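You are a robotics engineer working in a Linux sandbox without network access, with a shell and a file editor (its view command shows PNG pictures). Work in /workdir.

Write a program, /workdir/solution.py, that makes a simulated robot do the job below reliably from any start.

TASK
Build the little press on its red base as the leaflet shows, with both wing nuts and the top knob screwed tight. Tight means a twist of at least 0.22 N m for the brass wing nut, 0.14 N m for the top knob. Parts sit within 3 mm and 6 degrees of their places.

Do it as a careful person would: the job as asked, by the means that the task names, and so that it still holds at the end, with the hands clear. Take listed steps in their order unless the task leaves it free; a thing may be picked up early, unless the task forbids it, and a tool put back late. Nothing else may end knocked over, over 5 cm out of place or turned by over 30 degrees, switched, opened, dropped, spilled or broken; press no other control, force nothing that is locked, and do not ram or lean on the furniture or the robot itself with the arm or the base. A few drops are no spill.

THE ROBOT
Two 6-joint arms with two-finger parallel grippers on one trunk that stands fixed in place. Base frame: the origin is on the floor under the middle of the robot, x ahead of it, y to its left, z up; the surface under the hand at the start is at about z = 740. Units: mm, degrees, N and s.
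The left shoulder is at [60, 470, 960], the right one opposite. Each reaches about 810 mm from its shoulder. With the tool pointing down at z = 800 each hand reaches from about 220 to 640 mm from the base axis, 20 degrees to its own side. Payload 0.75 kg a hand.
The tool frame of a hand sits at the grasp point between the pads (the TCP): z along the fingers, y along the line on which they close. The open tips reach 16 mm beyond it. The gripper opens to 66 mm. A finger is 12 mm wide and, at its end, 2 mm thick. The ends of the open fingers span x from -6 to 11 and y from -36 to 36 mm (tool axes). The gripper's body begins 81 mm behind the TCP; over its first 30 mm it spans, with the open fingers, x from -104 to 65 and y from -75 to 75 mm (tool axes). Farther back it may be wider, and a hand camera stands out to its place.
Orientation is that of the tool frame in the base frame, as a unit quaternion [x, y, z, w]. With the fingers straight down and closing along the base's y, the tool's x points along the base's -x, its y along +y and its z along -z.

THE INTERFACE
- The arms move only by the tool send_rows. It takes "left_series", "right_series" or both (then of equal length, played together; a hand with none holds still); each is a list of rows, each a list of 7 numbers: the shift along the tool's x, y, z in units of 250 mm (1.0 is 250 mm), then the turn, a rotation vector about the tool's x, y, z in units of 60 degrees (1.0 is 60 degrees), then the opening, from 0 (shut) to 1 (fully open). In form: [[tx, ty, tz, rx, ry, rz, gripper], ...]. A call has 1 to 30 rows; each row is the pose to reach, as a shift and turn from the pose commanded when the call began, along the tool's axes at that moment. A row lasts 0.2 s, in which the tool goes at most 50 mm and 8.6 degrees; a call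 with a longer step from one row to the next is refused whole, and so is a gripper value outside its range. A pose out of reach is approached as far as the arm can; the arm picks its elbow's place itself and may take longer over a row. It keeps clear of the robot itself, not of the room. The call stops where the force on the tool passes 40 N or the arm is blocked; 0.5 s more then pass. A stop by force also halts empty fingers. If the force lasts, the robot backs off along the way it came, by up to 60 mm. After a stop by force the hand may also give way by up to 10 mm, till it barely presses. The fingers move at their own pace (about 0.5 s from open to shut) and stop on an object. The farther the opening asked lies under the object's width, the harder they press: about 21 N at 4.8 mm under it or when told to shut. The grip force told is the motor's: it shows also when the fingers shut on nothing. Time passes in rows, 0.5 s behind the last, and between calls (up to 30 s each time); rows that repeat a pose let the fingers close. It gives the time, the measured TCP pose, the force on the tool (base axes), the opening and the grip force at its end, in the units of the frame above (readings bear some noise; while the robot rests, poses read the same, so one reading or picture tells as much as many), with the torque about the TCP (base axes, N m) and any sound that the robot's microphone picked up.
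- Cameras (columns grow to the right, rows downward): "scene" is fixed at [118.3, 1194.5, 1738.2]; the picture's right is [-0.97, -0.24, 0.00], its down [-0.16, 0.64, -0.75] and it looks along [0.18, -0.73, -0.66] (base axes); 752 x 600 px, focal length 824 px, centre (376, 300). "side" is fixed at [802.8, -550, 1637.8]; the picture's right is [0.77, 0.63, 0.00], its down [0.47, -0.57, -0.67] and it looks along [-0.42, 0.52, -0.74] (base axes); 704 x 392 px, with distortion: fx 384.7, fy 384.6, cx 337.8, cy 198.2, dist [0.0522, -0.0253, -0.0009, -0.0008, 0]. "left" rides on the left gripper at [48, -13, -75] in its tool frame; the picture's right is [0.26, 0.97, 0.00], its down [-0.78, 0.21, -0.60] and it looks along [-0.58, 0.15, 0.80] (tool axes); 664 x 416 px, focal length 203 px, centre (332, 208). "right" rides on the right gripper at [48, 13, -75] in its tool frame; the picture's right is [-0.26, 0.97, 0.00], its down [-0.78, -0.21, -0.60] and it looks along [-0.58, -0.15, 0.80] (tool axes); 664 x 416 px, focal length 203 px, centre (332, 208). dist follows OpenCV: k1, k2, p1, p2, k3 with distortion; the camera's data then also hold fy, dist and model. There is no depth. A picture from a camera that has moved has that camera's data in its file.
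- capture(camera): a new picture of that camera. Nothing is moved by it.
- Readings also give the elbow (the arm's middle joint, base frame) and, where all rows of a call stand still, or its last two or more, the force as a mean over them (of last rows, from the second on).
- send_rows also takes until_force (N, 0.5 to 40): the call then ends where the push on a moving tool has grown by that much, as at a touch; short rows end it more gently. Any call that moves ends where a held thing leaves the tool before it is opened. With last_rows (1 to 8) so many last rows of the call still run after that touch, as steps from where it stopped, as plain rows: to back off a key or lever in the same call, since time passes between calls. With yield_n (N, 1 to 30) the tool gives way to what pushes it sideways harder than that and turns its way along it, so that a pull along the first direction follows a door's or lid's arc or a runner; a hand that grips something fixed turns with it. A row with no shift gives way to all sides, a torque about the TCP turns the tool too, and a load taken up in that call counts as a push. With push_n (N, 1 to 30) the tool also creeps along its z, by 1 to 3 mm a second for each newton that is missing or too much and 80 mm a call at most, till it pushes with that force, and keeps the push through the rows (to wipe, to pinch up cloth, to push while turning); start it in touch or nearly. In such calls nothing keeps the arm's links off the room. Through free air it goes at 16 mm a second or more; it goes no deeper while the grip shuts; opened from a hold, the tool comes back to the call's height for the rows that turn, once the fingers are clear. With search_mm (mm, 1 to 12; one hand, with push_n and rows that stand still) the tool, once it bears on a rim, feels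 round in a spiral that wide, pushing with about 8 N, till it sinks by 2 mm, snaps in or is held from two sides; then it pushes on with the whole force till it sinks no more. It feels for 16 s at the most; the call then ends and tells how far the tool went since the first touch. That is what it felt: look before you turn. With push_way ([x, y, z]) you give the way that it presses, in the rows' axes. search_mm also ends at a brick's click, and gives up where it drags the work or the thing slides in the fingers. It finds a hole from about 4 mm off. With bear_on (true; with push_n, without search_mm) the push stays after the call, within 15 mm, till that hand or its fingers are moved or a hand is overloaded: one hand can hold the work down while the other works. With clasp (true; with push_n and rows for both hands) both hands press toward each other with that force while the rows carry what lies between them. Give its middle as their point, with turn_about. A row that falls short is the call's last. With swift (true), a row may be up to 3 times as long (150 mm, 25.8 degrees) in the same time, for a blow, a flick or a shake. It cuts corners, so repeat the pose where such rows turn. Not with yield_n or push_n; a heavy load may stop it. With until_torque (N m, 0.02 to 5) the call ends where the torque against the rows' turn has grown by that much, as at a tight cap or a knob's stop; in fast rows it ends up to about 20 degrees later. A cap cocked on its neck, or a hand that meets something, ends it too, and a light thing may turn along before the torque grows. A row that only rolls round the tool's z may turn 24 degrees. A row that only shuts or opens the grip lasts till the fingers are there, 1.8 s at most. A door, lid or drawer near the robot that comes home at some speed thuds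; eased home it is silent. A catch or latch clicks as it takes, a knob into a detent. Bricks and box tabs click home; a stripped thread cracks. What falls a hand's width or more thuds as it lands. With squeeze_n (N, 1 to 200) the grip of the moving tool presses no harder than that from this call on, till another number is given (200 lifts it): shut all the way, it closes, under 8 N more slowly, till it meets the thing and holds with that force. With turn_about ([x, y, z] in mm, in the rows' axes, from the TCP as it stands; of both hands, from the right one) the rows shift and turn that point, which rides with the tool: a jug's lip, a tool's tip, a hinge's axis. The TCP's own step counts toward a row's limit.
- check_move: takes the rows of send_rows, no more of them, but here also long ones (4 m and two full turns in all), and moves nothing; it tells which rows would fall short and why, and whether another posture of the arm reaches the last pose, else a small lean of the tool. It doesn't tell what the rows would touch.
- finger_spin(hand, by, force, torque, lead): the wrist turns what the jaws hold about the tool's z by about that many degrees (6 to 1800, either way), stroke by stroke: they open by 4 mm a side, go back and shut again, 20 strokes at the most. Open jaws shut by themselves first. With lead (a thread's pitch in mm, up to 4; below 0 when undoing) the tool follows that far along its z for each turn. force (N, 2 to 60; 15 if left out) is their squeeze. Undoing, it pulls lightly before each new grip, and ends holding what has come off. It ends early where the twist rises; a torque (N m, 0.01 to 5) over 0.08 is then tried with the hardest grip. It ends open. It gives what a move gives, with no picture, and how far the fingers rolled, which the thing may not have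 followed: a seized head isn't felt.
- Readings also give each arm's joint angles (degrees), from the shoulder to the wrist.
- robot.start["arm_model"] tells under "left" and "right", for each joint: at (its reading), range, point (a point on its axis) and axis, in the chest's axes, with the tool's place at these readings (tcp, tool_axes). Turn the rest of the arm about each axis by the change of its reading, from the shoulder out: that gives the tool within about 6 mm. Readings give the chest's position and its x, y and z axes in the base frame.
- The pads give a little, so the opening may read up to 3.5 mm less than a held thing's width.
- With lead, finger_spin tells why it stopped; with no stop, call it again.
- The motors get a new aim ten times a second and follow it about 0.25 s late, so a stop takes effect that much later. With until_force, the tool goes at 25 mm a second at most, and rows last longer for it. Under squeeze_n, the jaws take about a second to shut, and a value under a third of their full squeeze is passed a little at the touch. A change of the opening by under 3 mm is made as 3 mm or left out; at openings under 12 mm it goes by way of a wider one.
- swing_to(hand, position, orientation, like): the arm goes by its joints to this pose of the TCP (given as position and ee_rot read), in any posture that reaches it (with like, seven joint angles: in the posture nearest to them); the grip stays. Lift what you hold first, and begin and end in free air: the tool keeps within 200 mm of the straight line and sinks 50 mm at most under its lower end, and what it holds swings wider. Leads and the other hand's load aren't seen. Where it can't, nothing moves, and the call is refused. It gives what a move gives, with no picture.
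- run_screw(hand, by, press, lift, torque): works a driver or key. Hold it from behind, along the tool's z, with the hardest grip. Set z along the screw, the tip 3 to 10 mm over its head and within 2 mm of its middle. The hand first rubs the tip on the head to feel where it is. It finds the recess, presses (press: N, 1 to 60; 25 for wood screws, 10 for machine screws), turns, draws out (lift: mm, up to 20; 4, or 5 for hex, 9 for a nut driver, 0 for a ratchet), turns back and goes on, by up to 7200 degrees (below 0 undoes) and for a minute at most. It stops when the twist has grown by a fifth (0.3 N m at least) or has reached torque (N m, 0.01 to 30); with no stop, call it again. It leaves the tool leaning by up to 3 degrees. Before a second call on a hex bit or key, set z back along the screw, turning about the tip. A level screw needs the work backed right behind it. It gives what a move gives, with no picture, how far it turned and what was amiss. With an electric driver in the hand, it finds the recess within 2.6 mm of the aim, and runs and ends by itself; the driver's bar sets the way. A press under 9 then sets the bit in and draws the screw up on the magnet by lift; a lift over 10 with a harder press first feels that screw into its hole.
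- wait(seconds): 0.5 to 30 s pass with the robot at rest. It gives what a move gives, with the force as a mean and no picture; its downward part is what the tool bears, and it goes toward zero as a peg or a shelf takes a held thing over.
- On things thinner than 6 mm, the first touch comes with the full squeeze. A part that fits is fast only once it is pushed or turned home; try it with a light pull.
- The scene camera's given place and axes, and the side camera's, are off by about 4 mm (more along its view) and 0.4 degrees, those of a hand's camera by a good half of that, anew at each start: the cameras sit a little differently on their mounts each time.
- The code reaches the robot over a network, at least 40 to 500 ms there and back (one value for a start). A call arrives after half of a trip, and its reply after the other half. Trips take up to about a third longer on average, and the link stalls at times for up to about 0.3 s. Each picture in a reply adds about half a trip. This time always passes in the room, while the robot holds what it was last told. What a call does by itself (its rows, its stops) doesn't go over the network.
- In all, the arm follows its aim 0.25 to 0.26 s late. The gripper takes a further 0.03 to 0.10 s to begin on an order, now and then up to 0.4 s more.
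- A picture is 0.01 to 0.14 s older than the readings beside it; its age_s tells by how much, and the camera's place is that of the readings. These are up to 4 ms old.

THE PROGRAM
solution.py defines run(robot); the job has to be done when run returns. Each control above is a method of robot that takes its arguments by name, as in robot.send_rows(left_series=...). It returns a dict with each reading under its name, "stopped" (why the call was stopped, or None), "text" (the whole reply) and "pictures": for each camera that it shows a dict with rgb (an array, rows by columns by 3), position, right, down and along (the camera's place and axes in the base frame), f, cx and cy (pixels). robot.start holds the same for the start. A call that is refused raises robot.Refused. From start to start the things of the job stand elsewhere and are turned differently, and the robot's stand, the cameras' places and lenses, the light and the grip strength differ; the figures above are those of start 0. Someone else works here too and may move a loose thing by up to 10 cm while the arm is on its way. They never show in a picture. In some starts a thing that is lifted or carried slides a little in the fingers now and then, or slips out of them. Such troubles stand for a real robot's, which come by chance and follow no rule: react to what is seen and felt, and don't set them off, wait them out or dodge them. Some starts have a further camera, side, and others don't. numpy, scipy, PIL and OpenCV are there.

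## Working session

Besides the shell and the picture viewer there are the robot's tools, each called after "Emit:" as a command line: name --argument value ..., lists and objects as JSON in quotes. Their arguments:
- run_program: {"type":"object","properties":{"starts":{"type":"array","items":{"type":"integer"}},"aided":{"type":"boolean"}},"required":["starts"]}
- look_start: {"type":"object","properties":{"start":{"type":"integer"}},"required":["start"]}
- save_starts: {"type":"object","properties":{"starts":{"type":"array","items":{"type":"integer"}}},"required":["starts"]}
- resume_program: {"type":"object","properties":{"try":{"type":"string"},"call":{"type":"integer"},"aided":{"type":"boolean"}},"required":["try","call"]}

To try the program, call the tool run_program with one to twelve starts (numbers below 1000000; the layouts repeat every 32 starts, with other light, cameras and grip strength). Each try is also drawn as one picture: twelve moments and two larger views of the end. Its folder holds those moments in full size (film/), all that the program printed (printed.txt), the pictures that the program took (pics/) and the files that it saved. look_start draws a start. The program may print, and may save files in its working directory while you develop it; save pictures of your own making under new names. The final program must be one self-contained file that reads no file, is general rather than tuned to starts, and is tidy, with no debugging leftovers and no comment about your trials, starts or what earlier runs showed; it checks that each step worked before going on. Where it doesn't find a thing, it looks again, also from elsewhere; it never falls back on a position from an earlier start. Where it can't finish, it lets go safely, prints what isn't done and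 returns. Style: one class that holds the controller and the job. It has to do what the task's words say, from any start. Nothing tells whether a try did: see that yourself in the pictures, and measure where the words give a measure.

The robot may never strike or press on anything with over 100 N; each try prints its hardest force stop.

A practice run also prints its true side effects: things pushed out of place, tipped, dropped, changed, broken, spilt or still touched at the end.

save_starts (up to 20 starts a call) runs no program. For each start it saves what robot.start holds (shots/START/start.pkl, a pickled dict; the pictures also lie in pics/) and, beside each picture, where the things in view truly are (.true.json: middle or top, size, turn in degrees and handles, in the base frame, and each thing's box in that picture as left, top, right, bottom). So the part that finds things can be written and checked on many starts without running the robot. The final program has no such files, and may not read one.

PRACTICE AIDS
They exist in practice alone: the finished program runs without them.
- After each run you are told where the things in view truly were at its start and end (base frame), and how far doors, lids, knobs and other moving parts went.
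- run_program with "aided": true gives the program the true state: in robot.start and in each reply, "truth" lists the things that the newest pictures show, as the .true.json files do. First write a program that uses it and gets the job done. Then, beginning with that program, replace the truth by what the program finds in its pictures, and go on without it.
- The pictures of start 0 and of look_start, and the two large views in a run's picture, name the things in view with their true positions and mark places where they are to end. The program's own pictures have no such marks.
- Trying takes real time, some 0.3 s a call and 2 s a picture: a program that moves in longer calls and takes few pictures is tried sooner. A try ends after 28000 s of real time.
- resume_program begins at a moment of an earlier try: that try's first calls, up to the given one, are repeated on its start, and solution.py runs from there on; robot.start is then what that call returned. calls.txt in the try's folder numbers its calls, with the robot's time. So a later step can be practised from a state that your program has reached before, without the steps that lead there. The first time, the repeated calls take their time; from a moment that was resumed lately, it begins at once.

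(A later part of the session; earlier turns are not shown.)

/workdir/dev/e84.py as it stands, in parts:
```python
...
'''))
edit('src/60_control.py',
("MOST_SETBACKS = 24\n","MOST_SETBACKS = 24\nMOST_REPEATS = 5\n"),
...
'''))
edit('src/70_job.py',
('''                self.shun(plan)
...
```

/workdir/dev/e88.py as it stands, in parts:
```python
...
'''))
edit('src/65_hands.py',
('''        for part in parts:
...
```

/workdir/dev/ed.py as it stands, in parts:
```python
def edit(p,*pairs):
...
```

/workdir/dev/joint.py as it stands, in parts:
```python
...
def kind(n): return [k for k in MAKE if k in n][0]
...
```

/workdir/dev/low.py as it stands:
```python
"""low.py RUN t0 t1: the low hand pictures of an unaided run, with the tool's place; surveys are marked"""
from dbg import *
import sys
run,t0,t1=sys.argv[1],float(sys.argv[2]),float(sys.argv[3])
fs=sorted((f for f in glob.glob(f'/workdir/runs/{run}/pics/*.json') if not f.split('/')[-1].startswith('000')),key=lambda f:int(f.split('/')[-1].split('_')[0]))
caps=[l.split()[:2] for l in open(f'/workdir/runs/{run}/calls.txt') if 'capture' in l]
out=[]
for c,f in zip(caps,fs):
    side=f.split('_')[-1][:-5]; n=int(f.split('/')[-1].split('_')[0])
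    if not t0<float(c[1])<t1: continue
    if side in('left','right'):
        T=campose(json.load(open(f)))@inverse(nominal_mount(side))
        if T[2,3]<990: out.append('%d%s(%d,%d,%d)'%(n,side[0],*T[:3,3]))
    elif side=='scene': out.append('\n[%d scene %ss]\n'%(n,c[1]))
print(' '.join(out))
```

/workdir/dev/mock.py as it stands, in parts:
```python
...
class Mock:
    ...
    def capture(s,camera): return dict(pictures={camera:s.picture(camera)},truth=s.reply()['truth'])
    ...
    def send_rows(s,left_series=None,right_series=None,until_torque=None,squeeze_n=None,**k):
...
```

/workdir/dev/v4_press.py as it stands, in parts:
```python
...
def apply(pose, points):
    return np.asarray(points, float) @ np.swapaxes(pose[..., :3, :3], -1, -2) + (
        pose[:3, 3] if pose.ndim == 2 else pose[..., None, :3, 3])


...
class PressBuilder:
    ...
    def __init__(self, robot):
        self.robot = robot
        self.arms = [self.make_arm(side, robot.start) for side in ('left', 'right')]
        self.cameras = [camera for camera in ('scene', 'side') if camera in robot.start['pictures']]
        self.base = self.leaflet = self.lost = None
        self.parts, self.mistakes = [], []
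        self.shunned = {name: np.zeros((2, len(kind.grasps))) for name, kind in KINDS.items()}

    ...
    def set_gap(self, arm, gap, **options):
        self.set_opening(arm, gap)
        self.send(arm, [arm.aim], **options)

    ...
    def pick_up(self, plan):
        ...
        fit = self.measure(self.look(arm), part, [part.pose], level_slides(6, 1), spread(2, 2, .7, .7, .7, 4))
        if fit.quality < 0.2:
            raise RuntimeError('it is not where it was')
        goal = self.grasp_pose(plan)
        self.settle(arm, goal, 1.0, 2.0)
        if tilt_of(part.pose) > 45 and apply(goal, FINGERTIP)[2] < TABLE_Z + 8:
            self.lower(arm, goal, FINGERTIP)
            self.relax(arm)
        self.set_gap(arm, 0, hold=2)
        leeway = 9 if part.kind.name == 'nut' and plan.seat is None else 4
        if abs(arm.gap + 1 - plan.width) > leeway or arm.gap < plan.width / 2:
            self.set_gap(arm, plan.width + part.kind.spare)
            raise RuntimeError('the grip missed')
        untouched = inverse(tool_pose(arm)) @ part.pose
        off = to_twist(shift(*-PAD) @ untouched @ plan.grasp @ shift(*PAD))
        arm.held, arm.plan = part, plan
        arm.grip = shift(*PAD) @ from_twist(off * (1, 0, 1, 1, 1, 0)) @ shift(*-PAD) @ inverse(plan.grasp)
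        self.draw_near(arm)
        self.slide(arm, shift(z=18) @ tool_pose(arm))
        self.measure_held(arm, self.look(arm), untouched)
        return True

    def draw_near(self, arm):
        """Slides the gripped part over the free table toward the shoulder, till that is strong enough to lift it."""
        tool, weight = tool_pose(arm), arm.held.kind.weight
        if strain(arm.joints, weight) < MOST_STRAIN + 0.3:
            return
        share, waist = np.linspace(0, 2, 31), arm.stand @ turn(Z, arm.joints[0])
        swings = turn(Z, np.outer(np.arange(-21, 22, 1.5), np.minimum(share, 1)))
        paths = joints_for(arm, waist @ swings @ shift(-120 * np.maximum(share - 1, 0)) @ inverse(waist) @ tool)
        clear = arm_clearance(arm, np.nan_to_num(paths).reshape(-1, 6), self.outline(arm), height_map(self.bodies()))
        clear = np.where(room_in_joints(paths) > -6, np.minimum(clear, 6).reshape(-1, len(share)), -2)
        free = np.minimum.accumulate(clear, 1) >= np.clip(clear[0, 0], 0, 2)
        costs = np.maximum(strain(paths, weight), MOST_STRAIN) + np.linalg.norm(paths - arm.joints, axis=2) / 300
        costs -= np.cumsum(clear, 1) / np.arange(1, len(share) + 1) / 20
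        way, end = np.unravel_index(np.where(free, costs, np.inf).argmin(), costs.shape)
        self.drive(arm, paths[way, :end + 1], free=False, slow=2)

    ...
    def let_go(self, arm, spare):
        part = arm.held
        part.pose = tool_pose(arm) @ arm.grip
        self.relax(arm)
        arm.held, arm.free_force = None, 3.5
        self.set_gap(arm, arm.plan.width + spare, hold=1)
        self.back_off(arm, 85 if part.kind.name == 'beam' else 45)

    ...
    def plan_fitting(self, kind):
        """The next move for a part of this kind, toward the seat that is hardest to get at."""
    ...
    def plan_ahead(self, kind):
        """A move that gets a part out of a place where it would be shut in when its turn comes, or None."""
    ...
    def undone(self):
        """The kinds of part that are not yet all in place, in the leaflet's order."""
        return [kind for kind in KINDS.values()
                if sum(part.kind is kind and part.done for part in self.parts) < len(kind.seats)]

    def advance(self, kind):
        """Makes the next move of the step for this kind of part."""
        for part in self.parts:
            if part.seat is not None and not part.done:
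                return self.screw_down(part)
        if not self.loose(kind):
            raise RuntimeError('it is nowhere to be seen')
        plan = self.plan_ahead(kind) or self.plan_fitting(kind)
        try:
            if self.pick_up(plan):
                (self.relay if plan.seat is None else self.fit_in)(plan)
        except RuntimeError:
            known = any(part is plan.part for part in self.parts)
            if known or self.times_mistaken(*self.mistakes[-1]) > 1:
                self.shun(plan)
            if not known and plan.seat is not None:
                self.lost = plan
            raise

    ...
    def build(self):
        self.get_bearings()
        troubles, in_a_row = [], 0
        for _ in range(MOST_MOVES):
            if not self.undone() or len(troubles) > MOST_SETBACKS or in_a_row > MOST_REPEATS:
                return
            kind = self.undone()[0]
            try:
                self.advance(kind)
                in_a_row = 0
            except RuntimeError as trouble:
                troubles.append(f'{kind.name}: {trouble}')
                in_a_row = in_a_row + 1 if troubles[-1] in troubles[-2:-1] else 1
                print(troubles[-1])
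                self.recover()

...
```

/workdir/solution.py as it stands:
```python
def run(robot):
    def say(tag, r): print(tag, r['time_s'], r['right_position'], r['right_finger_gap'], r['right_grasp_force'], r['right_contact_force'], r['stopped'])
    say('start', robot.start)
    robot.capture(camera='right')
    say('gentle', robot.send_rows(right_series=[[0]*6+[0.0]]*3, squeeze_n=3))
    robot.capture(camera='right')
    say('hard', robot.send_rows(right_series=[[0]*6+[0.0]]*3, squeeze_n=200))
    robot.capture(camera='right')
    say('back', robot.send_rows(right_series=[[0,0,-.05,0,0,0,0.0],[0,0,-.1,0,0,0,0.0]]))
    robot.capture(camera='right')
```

```bash
cd /workdir; cp dev/v4_press.py solution.py; python3 - <<'E'
import glob,cv2,numpy as np
fs=sorted(glob.glob('/workdir/runs/040_start176/pics/*right.png'))[-4:]
ims=[]
for f in fs:
    im=cv2.resize(cv2.imread(f)[60:280,210:454],(375,338),interpolation=cv2.INTER_CUBIC)
    cv2.putText(im,f.split('/')[-3][:3]+' '+f.split('/')[-1][:-4],(4,16),0,.55,(0,0,255),2); ims.append(im)
cv2.imwrite('/workdir/view/a.png',np.hstack(ims))
E
```

```text
(no output)
```

View /workdir/view/a.png

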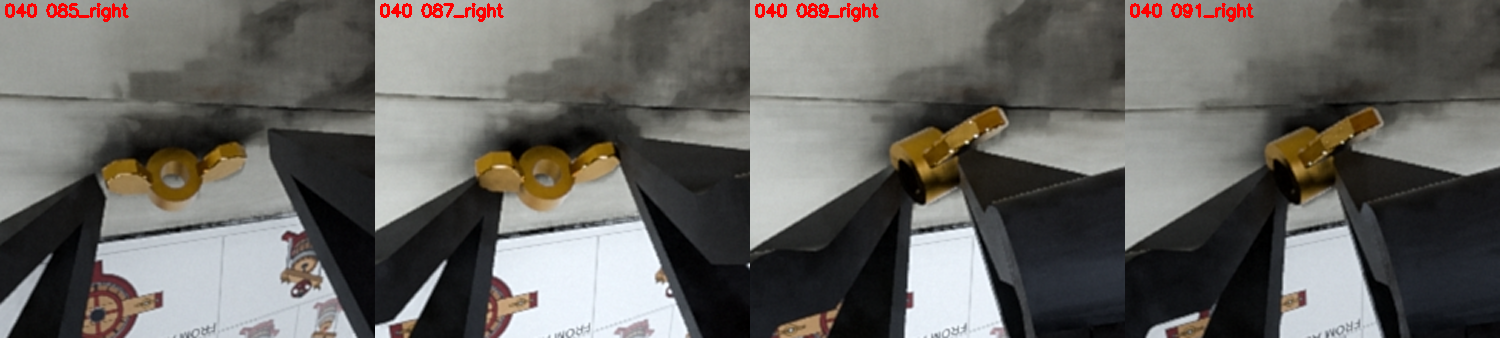

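```bash
cd /workdir; cat > solution.py <<'E'
import numpy as np
from scipy.spatial.transform import Rotation
def run(robot):
    def say(tag, r): print(tag, r['time_s'], r['right_position'], r['right_finger_gap'], r['right_grasp_force'], r['right_contact_force'], r['stopped'])
    say('start', robot.start)
    up = Rotation.from_quat(robot.start['right_ee_rot']).inv().apply([0, 0, 1.0]) / 250
    say('gentle', robot.send_rows(right_series=[[0]*6+[0.0]]*3, squeeze_n=3))
    say('8', robot.send_rows(right_series=[[0]*6+[0.0]]*3, squeeze_n=8))
    robot.capture(camera='right')
    say('up', robot.send_rows(right_series=[[*map(float, up*h),0,0,0,0.0] for h in (5,10,15,20,25,30)]))
    robot.capture(camera='right')
    for f in (11, 14, 18, 200):
        say(str(f), robot.send_rows(right_series=[[0]*6+[0.0]]*3, squeeze_n=f))
    robot.capture(camera='right')
E
```

```text
(no output)
```

Emit:
resume_program --try "037_start176" --call 64

```text
start 176: the program ran to its end; ended at 194 s after 10 calls; force stops 1, the hardest at 40 N; side effects: press nut1 is still touched; picture: runs/041_start176/film.png
truly, at the start (base frame, mm): drain plate middle [629.0, 181.0, 753.0], turned -86.0 degrees; stave panel middle [479.0, 501.0, 780.0], turned -98.0 degrees; stave panel middle [366.0, 400.0, 780.0], turned -34.0 degrees; stave panel middle [346.0, 161.0, 780.0], turned -103.0 degrees; stave panel middle [652.0, 496.0, 780.0], turned 121.0 degrees; stave panel middle [701.0, 322.0, 780.0], turned 29.0 degrees; press hoop middle [436.0, -187.0, 748.0], turned 87.0 degrees; press beam middle [774.0, -270.0, 797.0], turned -7.0 degrees; hand wheel middle [584.0, -208.0, 746.0], turned 63.0 degrees; brass wing nut middle [396.0, -460.0, 749.0],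 turned 3.0 degrees; brass wing nut middle [620.0, -32.0, 749.0], turned -75.0 degrees; top knob middle [530.0, -342.0, 751.0], turned 32.0 degrees; scrap tray middle [520.0, 1000.0, 754.0], turned -90.0 degrees
truly, at the end (base frame, mm): drain plate middle [629.0, 181.0, 753.0], turned -86.0 degrees; stave panel middle [479.0, 501.0, 780.0], turned -98.0 degrees; stave panel middle [366.0, 400.0, 780.0], turned -34.0 degrees; stave panel middle [346.0, 161.0, 780.0], turned -103.0 degrees; stave panel middle [652.0, 496.0, 780.0], turned 121.0 degrees; stave panel middle [701.0, 322.0, 780.0], turned 29.0 degrees; press hoop middle [436.0, -187.0, 748.0], turned 87.0 degrees; press beam middle [774.0, -270.0, 797.0], turned -7.0 degrees; hand wheel middle [584.0, -208.0, 746.0], turned 63.0 degrees; brass wing nut middle [396.0, -460.0, 749.0], turned 3.0 degrees; brass wing nut middle [605.0, -36.0, 749.0], turned 171.0 degrees; top knob middle [530.0, -342.0, 751.0], turned 32.0 degrees; leaflet middle [838.0, 51.0, 873.0], turned -94.0 degrees
start 182.5 [615.8, -35.2, 761.6] 56.1 0.0 [4.4, 3.4, -3.6] None
gentle 185.3 [615.8, -35.1, 761.7] 39.3 4.1 [4.0, 2.6, -1.0] None
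8 186.5 [615.8, -35.2, 761.8] 39.3 6.3 [3.7, 3.1, -0.9] None
up 188.7 [615.0, -38.8, 762.8] 38.9 5.8 [-3.5, -3.0, 1.7] stopped in row 6 (right hand): the force on the tool passed its limit at 40 N (the readings are from after the stop); the commanded pose is now the measured one
11 190.1 [614.9, -37.8, 763.4] 38.9 9.1 [-6.5, -4.0, 2.4] None
14 191.2 [615.5, -37.9, 763.6] 24.8 6.4 [-1.9, -0.9, 0.2] stopped in row 2 (right hand): the held thing left the tool; the commanded pose is now the measured one
18 192.4 [615.5, -38.6, 763.3] 14.9 16.1 [-2.1, -1.9, -0.4] stopped in row 3 (right hand): the held thing left the tool; the commanded pose is now the measured one
200 193.6 [616.3, -38.9, 763.3] 14.5 33.0 [-3.8, -3.0, 0.6] None
```

```bash
cd /workdir; cp dev/v4_press.py solution.py; python3 - <<'E'
import glob,cv2,numpy as np
fs=sorted(glob.glob('/workdir/runs/041_start176/pics/*right.png'))[-3:]
ims=[]
for f in fs:
    im=cv2.resize(cv2.imread(f)[60:280,210:454],(375,338),interpolation=cv2.INTER_CUBIC)
    cv2.putText(im,f.split('/')[-3][:3]+' '+f.split('/')[-1][:-4],(4,16),0,.55,(0,0,255),2); ims.append(im)
cv2.imwrite('/workdir/view/a.png',np.hstack(ims))
E
```

```text
(no output)
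```

View /workdir/view/a.png

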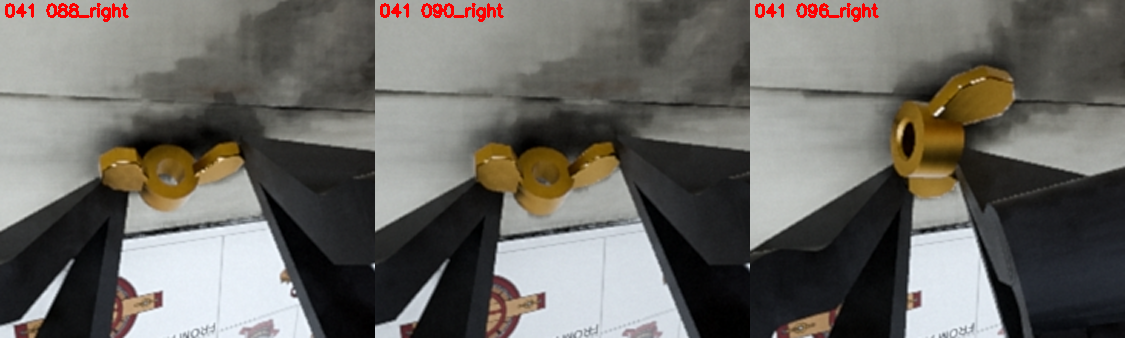

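```bash
cd /workdir/dev; cat ed.py; python3 - <<'E'
from ed import edit
edit('src/65_hands.py',
("""        self.set_gap(arm, 0, hold=2)
        leeway""", """        self.close_on(plan)
        leeway"""),
("""    def draw_near(self, arm):""", '''    def close_on(self, plan):
        """A nut or knob may jump out of a quick or hard grip, so it gets the full squeeze only to be screwed on."""
        light = plan.part.kind.pitch > 0
        if light:
            self.set_gap(plan.arm, 0, hold=2, squeeze_n=3)
        self.set_gap(plan.arm, 0, hold=2, squeeze_n=8 if light and plan.seat is None else 200)

    def draw_near(self, arm):'''),
("""            self.set_gap(arm, plan.width + part.kind.spare)
            raise""", """            self.set_gap(arm, plan.width + part.kind.spare, squeeze_n=200)
            raise"""),
("""        self.set_gap(arm, arm.plan.width + spare, hold=1)""", """        self.set_gap(arm, arm.plan.width + spare, hold=1, squeeze_n=200)"""))
edit('src/70_job.py',
("""        \"\"\"Makes the next move of the step for this kind of part.\"\"\"
""", """        \"\"\"Makes the next move of the step for this kind of part.\"\"\"
        self.handled = kind
"""),
("""        plan = self.plan_ahead(kind) or self.plan_fitting(kind)
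""", """        plan = self.plan_ahead(kind) or self.plan_fitting(kind)
        self.handled = plan.part.kind
"""),
("""            kind = self.undone()[0]
            try:
                self.advance(kind)
""", """            try:
                self.advance(self.undone()[0])
"""),
("troubles.append(f'{kind.name}: {trouble}')", "troubles.append(f'{self.handled.name}: {trouble}')"))
edit('src/60_control.py', ("self.base = self.leaflet = self.lost = None", "self.base = self.leaflet = self.lost = self.handled = None"))
E
./build.sh; diff v4_press.py press.py; awk 'length>120' press.py | wc -l; grep -n "squeeze\|def send_rows" mock.py | head
```

```text
def edit(p,*pairs):
    p='/workdir/dev/'+p; s=open(p).read()
    for a,b in pairs:
        if isinstance(a,tuple):
            assert s.count(a[0])==1,(p,a,s.count(a[0]))
            i=s.index(a[0]); j=s.index(a[1],i+1) if a[1] else len(s); s=s[:i]+b+s[j:]
        else:
            assert s.count(a)==1,(p,a,s.count(a)); s=s.replace(a,b)
    open(p,'w').write(s)
1145c1145
<         self.base = self.leaflet = self.lost = None
---
>         self.base = self.leaflet = self.lost = self.handled = None
1628c1628
<         self.set_gap(arm, 0, hold=2)
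---
>         self.close_on(plan)
1631c1631
<             self.set_gap(arm, plan.width + part.kind.spare)
---
>             self.set_gap(arm, plan.width + part.kind.spare, squeeze_n=200)
1641a1642,1648
>     def close_on(self, plan):
>         """A nut or knob may jump out of a quick or hard grip, so it gets the full squeeze only to be screwed on."""
>         light = plan.part.kind.pitch > 0
>         if light:
>             self.set_gap(plan.arm, 0, hold=2, squeeze_n=3)
>         self.set_gap(plan.arm, 0, hold=2, squeeze_n=8 if light and plan.seat is None else 200)
> 
1669c1676
<         self.set_gap(arm, arm.plan.width + spare, hold=1)
---
>         self.set_gap(arm, arm.plan.width + spare, hold=1, squeeze_n=200)
2038a2046
>         self.handled = kind
2044a2053
>         self.handled = plan.part.kind
2090d2098
<             kind = self.undone()[0]
2092c2100
<                 self.advance(kind)
---
>                 self.advance(self.undone()[0])
2095c2103
<                 troubles.append(f'{kind.name}: {trouble}')
---
>                 troubles.append(f'{self.handled.name}: {trouble}')
0
51:    def send_rows(s,left_series=None,right_series=None,until_torque=None,squeeze_n=None,**k):
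```

```bash
cd /workdir/dev; (time timeout 200 python3 mock.py 12 plate stave hoop beam) 2>&1 | tail -12; cp press.py ../solution.py; cp press.py v5_press.py
```

```text
nut: no grasp can be found for it
nut: no grasp can be found for it
nut: no grasp can be found for it
Not done: nut, wheel, knob

real	0m58.978s
user	0m57.903s
sys	0m1.016s
```

```bash
cd /workdir/dev; (timeout 250 python3 mock.py 0 plate stave hoop beam 2>&1 | tail -4) & (timeout 250 python3 mock.py 1 plate stave hoop beam 2>&1 | tail -4) & wait; cmp press.py ../solution.py
```

```text
The press is built.
The press is built.
```

Emit:
run_program --starts '[193,196,200,201,203,204,207,213,216,217]'

```text
start 193: the program ran to its end; ended at 1212 s after 800 calls; force stops 0; side effects: none; picture: runs/042_start193/film.png
truly, at the start (base frame, mm): drain plate middle [543.0, 2.0, 753.0], turned -65.0 degrees; stave panel middle [290.0, 186.0, 780.0], turned -3.0 degrees; stave panel middle [335.0, 225.0, 780.0], turned 180.0 degrees; stave panel middle [436.0, 312.0, 780.0], turned -37.0 degrees; stave panel middle [439.0, 188.0, 780.0], turned -10.0 degrees; stave panel middle [337.0, 85.0, 780.0], turned 75.0 degrees; press hoop middle [321.0, -324.0, 748.0], turned 99.0 degrees; press beam middle [614.0, -388.0, 797.0], turned -91.0 degrees; hand wheel middle [263.0, -67.0, 746.0], turned 77.0 degrees; brass wing nut middle [502.0, -254.0, 749.0], turned -24.0 degrees; brass wing nut middle [328.0, -202.0, 749.0], turned 31.0 degrees; top knob middle [501.0, -313.0, 751.0], turned -118.0 degrees
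truly, at the end (base frame, mm): drain plate middle [410.0, -50.0, 767.0], turned -96.0 degrees; stave panel middle [426.0, -96.0, 794.0], turned -71.0 degrees; stave panel middle [372.0, -78.0, 794.0], turned -144.0 degrees; stave panel middle [372.0, -21.0, 794.0], turned 144.0 degrees; stave panel middle [457.0, -50.0, 794.0], turned 0.0 degrees; stave panel middle [426.0, -4.0, 794.0], turned 71.0 degrees; press hoop middle [411.0, -50.0, 820.0], turned 114.0 degrees; press beam middle [410.0, -51.0, 871.0], turned -90.0 degrees; hand wheel middle [410.0, -50.0, 916.0], turned 91.0 degrees; brass wing nut middle [410.0, -138.0, 897.0], turned -54.0 degrees; brass wing nut middle [410.0, 38.0, 897.0], turned -143.0 degrees; top knob middle [410.0, -51.0, 933.0], turned -68.0 degrees
hoop: it is not where it was
The press is built.

start 196: the program ran to its end; ended at 1526 s after 831 calls; force stops 0; side effects: none; picture: runs/042_start196/film.png
truly, at the start (base frame, mm): drain plate middle [676.0, 401.0, 753.0], turned 159.0 degrees; stave panel middle [343.0, 220.0, 780.0], turned -59.0 degrees; stave panel middle [521.0, 259.0, 780.0], turned -71.0 degrees; stave panel middle [448.0, 221.0, 780.0], turned 27.0 degrees; stave panel middle [458.0, 532.0, 780.0], turned -120.0 degrees; stave panel middle [335.0, 126.0, 780.0], turned 107.0 degrees; press hoop middle [495.0, -322.0, 748.0], turned 9.0 degrees; press beam middle [663.0, -313.0, 797.0], turned -111.0 degrees; hand wheel middle [556.0, -122.0, 746.0], turned 169.0 degrees; brass wing nut middle [572.0, 66.0, 749.0], turned -2.0 degrees; brass wing nut middle [459.0, -449.0, 749.0], turned 109.0 degrees; top knob middle [381.0, -81.0, 751.0], turned -172.0 degrees
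truly, at the end (base frame, mm): drain plate middle [461.0, 49.0, 768.0], turned 113.0 degrees; stave panel middle [476.0, 95.0, 794.0], turned 71.0 degrees; stave panel middle [475.0, 5.0, 794.0], turned -71.0 degrees; stave panel middle [508.0, 50.0, 794.0], turned 0.0 degrees; stave panel middle [422.0, 21.0, 794.0], turned -144.0 degrees; stave panel middle [422.0, 78.0, 794.0], turned 144.0 degrees; press hoop middle [461.0, 50.0, 820.0], turned 95.0 degrees; press beam middle [460.0, 51.0, 871.0], turned -90.0 degrees; hand wheel middle [460.0, 50.0, 916.0], turned -180.0 degrees; brass wing nut middle [460.0, 138.0, 897.0], turned 40.0 degrees; brass wing nut middle [460.0, -38.0, 897.0], turned 132.0 degrees; top knob middle [460.0, 51.0, 933.0], turned -153.0 degrees
The press is built.

start 200: the program ran to its end; ended at 1301 s after 838 calls; force stops 0; side effects: none; picture: runs/042_start200/film.png
truly, at the start (base frame, mm): drain plate middle [452.0, 209.0, 753.0], turned -36.0 degrees; stave panel middle [335.0, 102.0, 780.0], turned -67.0 degrees; stave panel middle [445.0, 349.0, 780.0], turned 141.0 degrees; stave panel middle [292.0, 395.0, 780.0], turned -33.0 degrees; stave panel middle [508.0, -12.0, 780.0], turned -99.0 degrees; stave panel middle [571.0, 67.0, 780.0], turned 78.0 degrees; press hoop middle [322.0, -303.0, 748.0], turned -94.0 degrees; press beam middle [582.0, -408.0, 797.0], turned 53.0 degrees; hand wheel middle [351.0, -483.0, 746.0], turned 167.0 degrees; brass wing nut middle [579.0, -147.0, 749.0], turned -113.0 degrees; brass wing nut middle [428.0, -301.0, 749.0], turned 95.0 degrees; top knob middle [279.0, -38.0, 751.0], turned -95.0 degrees
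truly, at the end (base frame, mm): drain plate middle [411.0, -51.0, 767.0], turned -126.0 degrees; stave panel middle [426.0, -96.0, 794.0], turned -72.0 degrees; stave panel middle [458.0, -51.0, 794.0], turned 0.0 degrees; stave panel middle [371.0, -79.0, 794.0], turned -144.0 degrees; stave panel middle [372.0, -23.0, 794.0], turned 144.0 degrees; stave panel middle [425.0, -5.0, 794.0], turned 72.0 degrees; press hoop middle [410.0, -50.0, 820.0], turned -90.0 degrees; press beam middle [409.0, -49.0, 871.0], turned 90.0 degrees; hand wheel middle [410.0, -49.0, 916.0], turned 180.0 degrees; brass wing nut middle [410.0, 38.0, 897.0], turned -28.0 degrees; brass wing nut middle [410.0, -138.0, 897.0], turned 131.0 degrees; top knob middle [409.0, -49.0, 933.0], turned -52.0 degrees
The press is built.

start 201: the program ran to its end; ended at 1577 s after 853 calls; force stops 0; side effects: none; picture: runs/042_start201/film.png
truly, at the start (base frame, mm): drain plate middle [642.0, 204.0, 753.0], turned 112.0 degrees; stave panel middle [343.0, 302.0, 780.0], turned 120.0 degrees; stave panel middle [381.0, 93.0, 780.0], turned -118.0 degrees; stave panel middle [504.0, 370.0, 780.0], turned -87.0 degrees; stave panel middle [574.0, -24.0, 780.0], turned 42.0 degrees; stave panel middle [305.0, 401.0, 780.0], turned 91.0 degrees; press hoop middle [315.0, -307.0, 748.0], turned -101.0 degrees; press beam middle [540.0, -205.0, 797.0], turned -167.0 degrees; hand wheel middle [399.0, -546.0, 746.0], turned 105.0 degrees; brass wing nut middle [600.0, -313.0, 749.0], turned 172.0 degrees; brass wing nut middle [551.0, -471.0, 749.0], turned 139.0 degrees; top knob middle [537.0, -380.0, 751.0], turned 41.0 degrees
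truly, at the end (base frame, mm): drain plate middle [411.0, -51.0, 767.0], turned 112.0 degrees; stave panel middle [458.0, -51.0, 794.0], turned 0.0 degrees; stave panel middle [425.0, -95.0, 794.0], turned -71.0 degrees; stave panel middle [372.0, -79.0, 794.0], turned -144.0 degrees; stave panel middle [371.0, -21.0, 794.0], turned 144.0 degrees; stave panel middle [426.0, -4.0, 794.0], turned 72.0 degrees; press hoop middle [410.0, -50.0, 820.0], turned -103.0 degrees; press beam middle [411.0, -49.0, 871.0], turned -90.0 degrees; hand wheel middle [410.0, -49.0, 916.0], turned 180.0 degrees; brass wing nut middle [410.0, -138.0, 897.0], turned -53.0 degrees; brass wing nut middle [410.0, 38.0, 897.0], turned -158.0 degrees; top knob middle [411.0, -49.0, 933.0], turned 73.0 degrees
The press is built.

start 203: the program ran to its end; ended at 1794 s after 958 calls; force stops 0; side effects: none; picture: runs/042_start203/film.png
truly, at the start (base frame, mm): drain plate middle [579.0, -182.0, 753.0], turned 51.0 degrees; stave panel middle [429.0, 220.0, 780.0], turned -170.0 degrees; stave panel middle [354.0, 44.0, 780.0], turned 127.0 degrees; stave panel middle [359.0, 305.0, 780.0], turned 118.0 degrees; stave panel middle [544.0, 10.0, 780.0], turned -132.0 degrees; stave panel middle [612.0, 118.0, 780.0], turned 155.0 degrees; press hoop middle [342.0, -361.0, 748.0], turned 99.0 degrees; press beam middle [530.0, -434.0, 797.0], turned 59.0 degrees; hand wheel middle [540.0, -622.0, 746.0], turned 23.0 degrees; brass wing nut middle [284.0, -206.0, 749.0], turned -171.0 degrees; brass wing nut middle [470.0, -260.0, 749.0], turned -148.0 degrees; top knob middle [385.0, -670.0, 751.0], turned 176.0 degrees
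truly, at the end (base frame, mm): stave panel middle [372.0, -178.0, 794.0], turned -144.0 degrees; stave panel middle [426.0, -195.0, 794.0], turned -72.0 degrees; stave panel middle [371.0, -122.0, 794.0], turned 144.0 degrees; stave panel middle [458.0, -150.0, 794.0], turned 0.0 degrees; stave panel middle [425.0, -105.0, 794.0], turned 72.0 degrees; press hoop middle [411.0, -149.0, 820.0], turned 123.0 degrees; press beam middle [411.0, -150.0, 871.0], turned 90.0 degrees; hand wheel middle [410.0, -150.0, 916.0], turned 90.0 degrees; brass wing nut middle [410.0, -62.0, 897.0], turned -56.0 degrees; brass wing nut middle [410.0, -238.0, 897.0], turned -70.0 degrees; top knob middle [411.0, -150.0, 933.0], turned -81.0 degrees; scrap tray middle [420.0, 800.0, 754.0], turned -90.0 degrees
nut: it slipped out of the fingers
The press is built.

start 204: the program ran to its end; ended at 1437 s after 948 calls; force stops 0; side effects: none; picture: runs/042_start204/film.png
truly, at the start (base frame, mm): drain plate middle [467.0, 395.0, 753.0], turned -115.0 degrees; stave panel middle [322.0, 551.0, 780.0], turned -107.0 degrees; stave panel middle [363.0, 371.0, 780.0], turned 86.0 degrees; stave panel middle [328.0, 162.0, 780.0], turned 50.0 degrees; stave panel middle [532.0, 43.0, 780.0], turned 99.0 degrees; stave panel middle [530.0, 250.0, 780.0], turned -130.0 degrees; press hoop middle [387.0, -198.0, 748.0], turned -84.0 degrees; press beam middle [646.0, -242.0, 797.0], turned -144.0 degrees; hand wheel middle [376.0, -415.0, 746.0], turned 113.0 degrees; brass wing nut middle [387.0, -312.0, 749.0], turned -38.0 degrees; brass wing nut middle [616.0, 37.0, 749.0], turned 27.0 degrees; top knob middle [364.0, -8.0, 751.0], turned -47.0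 degrees
truly, at the end (base frame, mm): stave panel middle [422.0, 72.0, 794.0], turned -143.0 degrees; stave panel middle [422.0, 129.0, 794.0], turned 144.0 degrees; stave panel middle [508.0, 99.0, 794.0], turned 0.0 degrees; stave panel middle [476.0, 145.0, 794.0], turned 71.0 degrees; stave panel middle [476.0, 54.0, 794.0], turned -72.0 degrees; press hoop middle [460.0, 100.0, 820.0], turned 15.0 degrees; press beam middle [461.0, 99.0, 871.0], turned -90.0 degrees; hand wheel middle [461.0, 100.0, 916.0], turned 91.0 degrees; brass wing nut middle [460.0, 12.0, 897.0], turned 144.0 degrees; brass wing nut middle [460.0, 188.0, 897.0], turned -119.0 degrees; top knob middle [461.0, 99.0, 933.0], turned -25.0 degrees
nut: it is not where it was
nut: there is no free way
The press is built.

start 207: the program ran to its end; ended at 1452 s after 962 calls; force stops 0; side effects: none; picture: runs/042_start207/film.png
truly, at the start (base frame, mm): drain plate middle [339.0, 11.0, 753.0], turned -71.0 degrees; stave panel middle [319.0, -208.0, 780.0], turned -56.0 degrees; stave panel middle [285.0, -98.0, 780.0], turned -46.0 degrees; stave panel middle [283.0, 340.0, 780.0], turned 137.0 degrees; stave panel middle [364.0, 150.0, 780.0], turned -23.0 degrees; stave panel middle [614.0, 82.0, 780.0], turned 173.0 degrees; press hoop middle [316.0, -372.0, 748.0], turned 169.0 degrees; press beam middle [628.0, -517.0, 797.0], turned 85.0 degrees; hand wheel middle [477.0, -337.0, 746.0], turned -176.0 degrees; brass wing nut middle [525.0, -221.0, 749.0], turned -80.0 degrees; brass wing nut middle [558.0, -81.0, 749.0], turned 57.0 degrees; top knob middle [453.0, -444.0, 751.0], turned -31.0 degrees
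truly, at the end (base frame, mm): drain plate middle [411.0, -150.0, 767.0], turned -70.0 degrees; stave panel middle [372.0, -179.0, 794.0], turned -144.0 degrees; stave panel middle [458.0, -149.0, 794.0], turned 0.0 degrees; stave panel middle [424.0, -104.0, 794.0], turned 73.0 degrees; stave panel middle [426.0, -196.0, 794.0], turned -72.0 degrees; stave panel middle [372.0, -121.0, 794.0], turned 144.0 degrees; press hoop middle [410.0, -150.0, 820.0], turned 138.0 degrees; press beam middle [410.0, -149.0, 871.0], turned -90.0 degrees; hand wheel middle [410.0, -150.0, 916.0], turned -180.0 degrees; brass wing nut middle [410.0, -62.0, 897.0], turned -41.0 degrees; brass wing nut middle [410.0, -238.0, 897.0], turned -62.0 degrees; top knob middle [410.0, -149.0, 933.0], turned 47.0 degrees; scrap tray middle [420.0, 800.0, 754.0], turned -90.0 degrees
hoop: it slipped out of the fingers
hoop: it slipped out of the fingers
The press is built.

start 213: the program ran to its end; ended at 1181 s after 823 calls; force stops 0; side effects: none; picture: runs/042_start213/film.png
truly, at the start (base frame, mm): drain plate middle [527.0, 289.0, 753.0], turned 12.0 degrees; stave panel middle [397.0, 418.0, 780.0], turned -16.0 degrees; stave panel middle [480.0, 200.0, 780.0], turned 64.0 degrees; stave panel middle [388.0, 277.0, 780.0], turned 155.0 degrees; stave panel middle [319.0, 119.0, 780.0], turned 176.0 degrees; stave panel middle [573.0, 56.0, 780.0], turned 102.0 degrees; press hoop middle [374.0, -208.0, 748.0], turned -21.0 degrees; press beam middle [545.0, -397.0, 797.0], turned -175.0 degrees; hand wheel middle [552.0, -141.0, 746.0], turned -167.0 degrees; brass wing nut middle [345.0, 196.0, 749.0], turned 5.0 degrees; brass wing nut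 middle [347.0, -392.0, 749.0], turned -8.0 degrees; top knob middle [340.0, -328.0, 751.0], turned 140.0 degrees
truly, at the end (base frame, mm): drain plate middle [410.0, -1.0, 768.0], turned -30.0 degrees; stave panel middle [425.0, 45.0, 794.0], turned 72.0 degrees; stave panel middle [458.0, 0.0, 794.0], turned 0.0 degrees; stave panel middle [372.0, 29.0, 794.0], turned 144.0 degrees; stave panel middle [425.0, -46.0, 794.0], turned -72.0 degrees; stave panel middle [371.0, -28.0, 794.0], turned -144.0 degrees; press hoop middle [409.0, 0.0, 820.0], turned -20.0 degrees; press beam middle [411.0, 1.0, 871.0], turned -90.0 degrees; hand wheel middle [410.0, 0.0, 916.0], turned -90.0 degrees; brass wing nut middle [410.0, -88.0, 897.0], turned -49.0 degrees; brass wing nut middle [410.0, 88.0, 897.0], turned 38.0 degrees; top knob middle [411.0, 1.0, 933.0], turned 139.0 degrees
The press is built.

start 216: the program ran to its end; ended at 2401 s after 1165 calls; force stops 1, the hardest at 47 N; side effects: none; picture: runs/042_start216/film.png
truly, at the start (base frame, mm): drain plate middle [303.0, 68.0, 753.0], turned -126.0 degrees; stave panel middle [534.0, 100.0, 780.0], turned -160.0 degrees; stave panel middle [347.0, 215.0, 780.0], turned 125.0 degrees; stave panel middle [423.0, 337.0, 780.0], turned 38.0 degrees; stave panel middle [504.0, 466.0, 780.0], turned 9.0 degrees; stave panel middle [544.0, 179.0, 780.0], turned 166.0 degrees; press hoop middle [558.0, -400.0, 748.0], turned -5.0 degrees; press beam middle [442.0, -218.0, 797.0], turned -173.0 degrees; hand wheel middle [267.0, -341.0, 746.0], turned 2.0 degrees; brass wing nut middle [339.0, -126.0, 749.0], turned 97.0 degrees; brass wing nut middle [263.0, -140.0,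 749.0], turned 142.0 degrees; top knob middle [425.0, -316.0, 751.0], turned 175.0 degrees
truly, at the end (base frame, mm): drain plate middle [411.0, -1.0, 767.0], turned -127.0 degrees; stave panel middle [426.0, -46.0, 794.0], turned -71.0 degrees; stave panel middle [372.0, 29.0, 794.0], turned 143.0 degrees; stave panel middle [458.0, -1.0, 794.0], turned 1.0 degrees; stave panel middle [426.0, 45.0, 794.0], turned 72.0 degrees; stave panel middle [371.0, -28.0, 794.0], turned -145.0 degrees; press hoop middle [410.0, -1.0, 820.0], turned 80.0 degrees; press beam middle [411.0, 1.0, 871.0], turned -90.0 degrees; hand wheel middle [411.0, 1.0, 916.0], turned -90.0 degrees; brass wing nut middle [410.0, -88.0, 897.0], turned 131.0 degrees; brass wing nut middle [410.0, 88.0, 897.0], turned 40.0 degrees; top knob middle [411.0, 1.0, 933.0], turned -152.0 degrees
beam: it slipped out of the fingers
nut: it slipped out of the fingers
nut: the grip missed
nut: it is not where it was
nut: it is not where it was
nut: out of reach
nut: it slipped out of the fingers
The press is built.

start 217: the program ran to its end; ended at 1697 s after 1105 calls; force stops 0; side effects: none; picture: runs/042_start217/film.png
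truly, at the start (base frame, mm): drain plate middle [489.0, 261.0, 753.0], turned -2.0 degrees; stave panel middle [597.0, 433.0, 780.0], turned -118.0 degrees; stave panel middle [336.0, 345.0, 780.0], turned -47.0 degrees; stave panel middle [622.0, 303.0, 780.0], turned 74.0 degrees; stave panel middle [684.0, 221.0, 780.0], turned -5.0 degrees; stave panel middle [352.0, 116.0, 780.0], turned -71.0 degrees; press hoop middle [363.0, -64.0, 748.0], turned -59.0 degrees; press beam middle [551.0, -291.0, 797.0], turned 78.0 degrees; hand wheel middle [397.0, -403.0, 746.0], turned 20.0 degrees; brass wing nut middle [568.0, 49.0, 749.0], turned -78.0 degrees; brass wing nut middle [662.0, 108.0, 749.0], turned -71.0 degrees; top knob middle [499.0, -77.0, 751.0], turned 93.0 degrees
truly, at the end (base frame, mm): stave panel middle [475.0, 4.0, 794.0], turned -72.0 degrees; stave panel middle [508.0, 49.0, 794.0], turned 0.0 degrees; stave panel middle [475.0, 95.0, 794.0], turned 72.0 degrees; stave panel middle [422.0, 21.0, 794.0], turned -144.0 degrees; stave panel middle [421.0, 79.0, 794.0], turned 144.0 degrees; press hoop middle [460.0, 50.0, 820.0], turned -3.0 degrees; press beam middle [460.0, 49.0, 871.0], turned 90.0 degrees; hand wheel middle [460.0, 50.0, 916.0], turned 1.0 degrees; brass wing nut middle [460.0, -38.0, 897.0], turned -40.0 degrees; brass wing nut middle [460.0, 138.0, 897.0], turned -140.0 degrees; top knob middle [460.0, 49.0, 933.0], turned 67.0 degrees
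nut: the grip missed
nut: the grip missed
nut: the grip missed
nut: the grip missed
The press is built.
```

```bash
cd /workdir; for s in 203 204 216 217; do echo == $s; python3 dev/low.py 042_start$s 110 2500 2>&1 | cut -c1-2600; done
```

```text
== 203
50l(486,354,983) 62r(485,-356,982) 
[67 scene 158.0s]
 71r(575,-187,829) 73r(578,-185,795) 82r(580,-183,783) 84r(411,-153,810) 86r(412,-152,799) 102r(406,-157,826) 104r(341,31,877) 107r(349,35,843) 113r(356,42,838) 117r(428,-205,933) 120r(427,-199,855) 134r(441,-194,878) 139l(427,230,881) 141l(426,226,845) 148l(424,222,837) 150l(345,27,847) 160l(337,24,866) 163r(333,14,881) 165r(337,12,842) 174r(341,14,838) 176r(366,-187,931) 180r(372,-184,854) 193r(368,-175,880) 196r(422,-175,910) 199l(520,34,872) 201l(532,23,839) 208l(541,12,836) 210l(345,25,850) 219l(322,18,864) 223r(334,12,880) 225r(338,11,844) 232r(344,15,839) 235r(467,-149,931) 238r(461,-150,856) 252r(462,-157,884) 256l(585,132,872) 258l(600,125,841) 264l(613,120,836) 266l(339,25,844) 276l(345,43,859) 279r(356,12,882) 281r(358,8,845) 288r(358,6,836) 290r(446,-107,928) 293r(442,-114,850) 309r(443,-113,879) 312l(394,253,831) 314l(384,295,856) 316l(317,311,846) 320l(352,309,880) 322l(357,310,846) 328l(361,314,838) 330l(347,27,847) 340l(341,27,865) 343r(335,16,881) 345r(340,14,843) 352r(346,15,838) 355r(366,-118,929) 358r(372,-122,854) 371r(367,-127,881) 373r(355,-416,822) 375r(352,-419,786) 382r(352,-418,777) 384r(444,-200,883) 386r(442,-200,869) 397r(445,-199,898) 399r(533,-432,908) 401r(531,-431,835) 408r(530,-431,824) 410r(410,-149,938) 412r(408,-148,924) 435r(412,-149,925) 437r(410,-150,926) 460r(409,-148,973) 463r(287,-218,820) 465r(286,-213,784) 476r(286,-207,774) 479r(303,-2,782) 487r(302,4,802) 490r(301,-38,812) 492r(301,-21,783) 505r(301,-9,776) 507r(302,-71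,791) 523l(485,356,982) 532r(485,-354,984) 
[536 scene 939.9s]
 540r(300,-63,827) 542r(299,-66,790) 548r(299,-67,783) 550r(412,-60,948) 552r(411,-62,927) 569r(414,-62,971) 571r(410,-64,943) 688r(411,-64,947) 690r(488,-291,810) 692r(478,-274,778) 704r(473,-265,776) 708r(302,79,774) 716r(301,84,797) 720l(322,131,808) 722l(311,116,777) 734l(304,106,772) 737l(290,-85,793) 744l(288,-62,809) 747r(296,-71,826) 749r(295,-77,790) 756r(294,-79,785) 758r(413,-238,943) 760r(411,-237,931) 776r(416,-237,967) 778r(410,-240,944) 882r(410,-240,951) 884r(530,-660,819) 886r(527,-659,782) 894r(524,-658,773) 897r(439,-179,968) 899r(440,-180,952) 915r(441,-177,975) 917r(389,-668,831) 919r(388,-668,795) 926r(385,-667,787) 929r(410,-151,988) 931r(409,-151,972) 947r(409,-150,987)
== 204
59r(486,-355,983) 
[64 scene 121.5s]
 68l(533,46,877) 70l(543,42,847) 78l(553,40,841) 80l(639,360,838) 89l(624,366,858) 93l(602,31,820) 104l(488,352,984) 114r(485,-355,984) 
[118 scene 240.5s]
 121l(473,392,829) 123l(472,391,794) 129l(468,394,785) 132l(465,95,817) 135l(464,97,801) 150l(466,96,833) 152l(577,349,874) 154l(593,352,845) 161l(603,358,841) 164l(460,151,935) 167l(459,144,858) 184l(439,142,878) 186l(499,282,869) 188l(505,267,837) 195l(509,258,833) 198l(459,41,935) 201l(458,45,857) 217l(436,48,878) 220l(328,169,880) 222l(328,165,845) 228l(334,160,840) 231l(516,97,928) 235l(513,96,852) 254l(514,104,881) 256l(486,102,945) 259l(358,373,882) 261l(361,371,845) 267l(366,373,837) 269l(421,135,935) 272l(424,129,856) 287l(423,123,885) 289l(470,109,945) 291l(309,549,877) 293l(316,546,844) 299l(322,544,838) 303l(418,66,931) 306l(422,68,854) 322l(418,71,879) 324l(461,101,945) 328r(367,-144,810) 330r(385,-147,782) 337r(397,-149,775) 340r(404,93,883) 342r(404,92,869) 355r(397,69,885) 357r(606,-276,894) 359r(637,-253,834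) 366r(643,-247,819) 369r(352,-103,836) 378r(373,-141,888) 381l(323,-57,892) 383l(338,-93,832) 392l(346,-99,818) 394l(458,102,932) 396l(457,101,918) 423l(457,143,950) 426r(383,-317,819) 428r(363,-344,810) 430r(376,-332,781) 441r(385,-322,774) 445r(334,48,792) 452r(325,27,806) 454r(313,13,818) 456r(323,29,788) 464r(330,37,782) 466r(462,6,947) 468r(460,7,932) 484r(441,1,957) 487l(460,16,947) 607l(454,18,949) 610l(595,132,800) 612l(597,110,772) 620l(602,98,768) 624l(351,173,806) 642l(486,354,983) 651r(481,-357,982) 
[655 scene 931.6s]
 659l(358,190,818) 661l(338,189,817) 663l(345,187,783) 675l(353,182,776) 677l(350,-93,783) 687l(349,-81,799) 690r(351,-135,810) 692r(354,-118,779) 705r(353,-105,774) 708r(333,46,793) 716r(326,28,806) 720l(330,41,827) 722l(329,40,794) 731l(329,45,780) 733l(466,190,943) 735l(466,190,929) 749l(465,187,964) 751l(463,188,944) 852l(463,188,949) 855r(404,-469,810) 857r(411,-451,783) 863r(417,-434,781) 866r(487,61,960) 868r(486,62,947) 892r(470,40,965) 896l(358,-5,831) 898l(364,-8,795) 906l(367,-8,788) 908l(466,102,984) 910l(466,101,973) 929l(465,100,988) 1002l(464,99,983)
== 216
59r(485,-354,981) 
[64 scene 139.7s]
 68l(298,74,829) 70l(301,70,795) 78l(303,67,786) 80l(410,0,812) 83l(412,-1,799) 104l(412,-2,833) 107l(412,353,880) 109l(418,345,846) 116l(422,339,838) 119l(465,0,932) 124l(458,-2,854) 138l(459,13,879) 140l(481,514,875) 142l(490,497,844) 151l(497,486,838) 155l(404,56,927) 158l(404,51,852) 171l(380,49,871) 173l(438,27,946) 175l(529,152,876) 178l(529,134,845) 185l(529,120,838) 187l(407,-57,929) 192l(404,-46,852) 207l(380,-47,872) 209l(436,-1,915) 212l(337,214,882) 214l(341,214,846) 221l(344,221,838) 223l(364,32,930) 227l(369,31,855) 241l(366,24,881) 244l(417,9,946) 246l(544,191,882) 248l(540,182,846) 254l(540,178,839) 256l(362,-34,928) 260l(369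,-30,852) 273l(365,-22,878) 277r(552,-344,821) 279r(550,-344,785) 286r(553,-344,782) 289r(357,-5,892) 292r(357,-9,866) 307r(358,-7,900) 310r(412,-229,894) 312r(440,-227,830) 320r(445,-227,820) 331l(486,356,982) 340r(487,-354,982) 
[345 scene 640.7s]
 348r(415,-232,896) 350r(443,-232,830) 358r(451,-229,821) 363r(413,-6,931) 365r(413,-5,922) 393r(413,-36,966) 395r(278,-138,822) 397r(276,-140,787) 408r(274,-145,774) 419l(486,355,981) 429r(486,-352,985) 
[433 scene 815.6s]
 436r(454,-219,824) 438r(452,-214,826) 440r(453,-213,792) 459l(488,356,984) 468r(488,-355,985) 
[472 scene 904.6s]
 475r(445,-220,825) 477r(424,-227,817) 479r(328,-135,815) 481r(338,-135,781) 492r(344,-133,776) 495r(306,-206,786) 504r(307,-192,804) 506r(303,-239,806) 508r(302,-215,779) 519r(302,-199,778) 521r(305,-94,792) 530r(298,-106,805) 532r(292,-111,822) 534r(299,-105,786) 541r(304,-100,781) 543r(413,-92,947) 545r(414,-92,930) 562r(407,-97,963) 564r(415,-96,945) 682r(415,-97,950) 685r(449,-209,821) 694l(486,355,983) 703r(489,-354,983) 
[707 scene 1347.9s]
 710r(473,-196,819) 712r(419,-231,815) 714r(442,-218,817) 716r(473,-197,818) 718r(420,-227,814) 720r(429,-221,812) 722r(450,-207,823) 731l(482,357,981) 740r(490,-354,983) 
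[744 scene 1456.6s]
 747r(424,-232,814) 749r(421,-233,804) 751r(420,-237,804) 753r(432,-220,779) 762r(446,-206,776) 765r(283,-1,788) 768r(306,-181,779) 771r(403,-195,785) 789l(484,355,984) 798r(483,-354,985) 
[802 scene 1594.6s]
 805r(408,-198,820) 807r(401,-197,784) 819r(396,-196,777) 829l(486,354,982) 839r(484,-355,982) 
[843 scene 1690.0s]
 846l(285,126,812) 848l(279,118,810) 850l(292,145,779) 860l(290,147,773) 862l(479,155,795) 870l(476,179,811) 873l(476,147,818) 875l(479,144,786) 885l(476,146,771) 889l(295,177,780) 898l(286,163,795) 900l(317,207,812) 902l(307,194,782) 913l(302,184,777) 915l(309,258,790) 923l(308,259,808) 925l(308,250,827) 927l(308,251,792) 934l(308,253,784) 936l(414,86,945) 938l(413,86,931) 954l(409,85,965) 956l(409,89,942) 1064l(410,88,951) 1067r(310,-362,820) 1069r(306,-369,783) 1077r(301,-373,778) 1080r(391,-39,968) 1083r(388,-39,953) 1104r(394,-43,973) 1106r(411,-329,823) 1108r(419,-318,789) 1116r(424,-312,784) 1118r(414,-7,983) 1120r(411,-5,969) 1142l(405,2,985) 1225l(404,5,989)
== 217
59r(487,-356,984) 
[64 scene 124.6s]
 68l(528,47,811) 70l(549,42,785) 93l(483,357,983) 103r(486,-354,981) 
[108 scene 221.8s]
 112l(554,58,818) 114l(568,46,788) 127l(576,37,776) 130l(339,257,786) 141l(334,241,802) 143l(481,260,829) 145l(485,259,796) 154l(485,259,785) 156l(459,44,815) 158l(458,43,799) 176l(453,50,826) 179l(565,298,874) 181l(584,299,847) 189l(599,300,839) 191l(451,99,930) 195l(449,94,858) 209l(425,91,877) 212l(350,353,877) 214l(343,348,843) 220l(335,343,837) 223l(512,44,932) 227l(509,45,858) 245l(509,62,881) 247l(557,471,874) 249l(570,457,845) 256l(577,448,837) 258l(452,-12,931) 262l(448,-6,855) 265l(446,-5,858) 280l(420,-3,875) 283l(485,44,919) 285l(358,113,880) 287l(363,86,856) 290r(334,106,857) 294l(359,109,879) 296l(353,112,844) 301l(347,109,839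) 304l(412,81,930) 308l(419,77,856) 321l(415,70,884) 323l(466,54,950) 325l(648,223,873) 327l(664,229,863) 330l(594,217,854) 333l(653,272,876) 335l(630,185,874) 337l(631,186,876) 339l(648,220,873) 342l(666,219,848) 348l(677,218,840) 350l(606,223,846) 358l(608,243,864) 360l(601,215,884) 362l(605,214,847) 369l(611,216,840) 372l(410,9,932) 375l(418,16,855) 390l(412,21,879) 392l(315,-35,824) 394l(314,-33,786) 400l(310,-33,775) 403l(403,24,883) 405l(403,23,869) 417l(405,19,900) 420r(553,-282,904) 422r(551,-284,834) 427r(551,-284,822) 430r(357,-80,834) 439r(360,-80,899) 442l(330,-49,897) 444l(348,-81,836) 452l(353,-89,819) 454l(457,51,936) 457l(457,51,925) 483l(462,96,960) 485l(372,249,816) 487l(365,252,783) 506l(483,355,981) 515r(489,-355,983) 
[520 scene 776.6s]
 523l(341,244,820) 525l(341,243,785) 537l(341,244,773) 539l(352,-128,788) 545l(351,-127,808) 550r(344,-126,826) 552r(347,-120,791) 561r(348,-115,783) 563r(462,-29,944) 565r(460,-28,934) 581r(455,-30,964) 584r(456,-34,940) 699r(456,-34,951) 702l(627,110,818) 704l(646,105,784) 727l(486,354,984) 736r(486,-355,983) 
[740 scene 1103.6s]
 743l(629,140,807) 745l(641,123,780) 766l(483,356,985) 776r(489,-355,983) 
[780 scene 1171.3s]
 783l(619,101,814) 785l(636,94,785) 796l(649,88,773) 799l(349,179,780) 806l(330,176,802) 809l(356,190,825) 811l(356,189,788) 819l(357,182,785) 821l(462,132,947) 823l(461,133,932) 835l(458,125,966) 837l(456,133,945) 936l(457,131,951) 939r(413,-444,808) 941r(419,-429,778) 948r(426,-419,769) 951r(485,26,962) 953r(483,27,951) 982r(466,12,971) 984r(519,-108,807) 986r(505,-88,779) 998r(496,-77,774) 1000r(456,52,974) 1002r(456,52,964) 1017r(451,63,978) 1020r(456,52,959) 1037r(450,63,978) 1041r(455,52,960) 1055r(453,62,980) 1058r(454,53,957) 1076r(451,63,980) 1079r(455,51,961) 1095r(418,41,987) 1098l(457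,47,987) 1161l(454,50,984)
```

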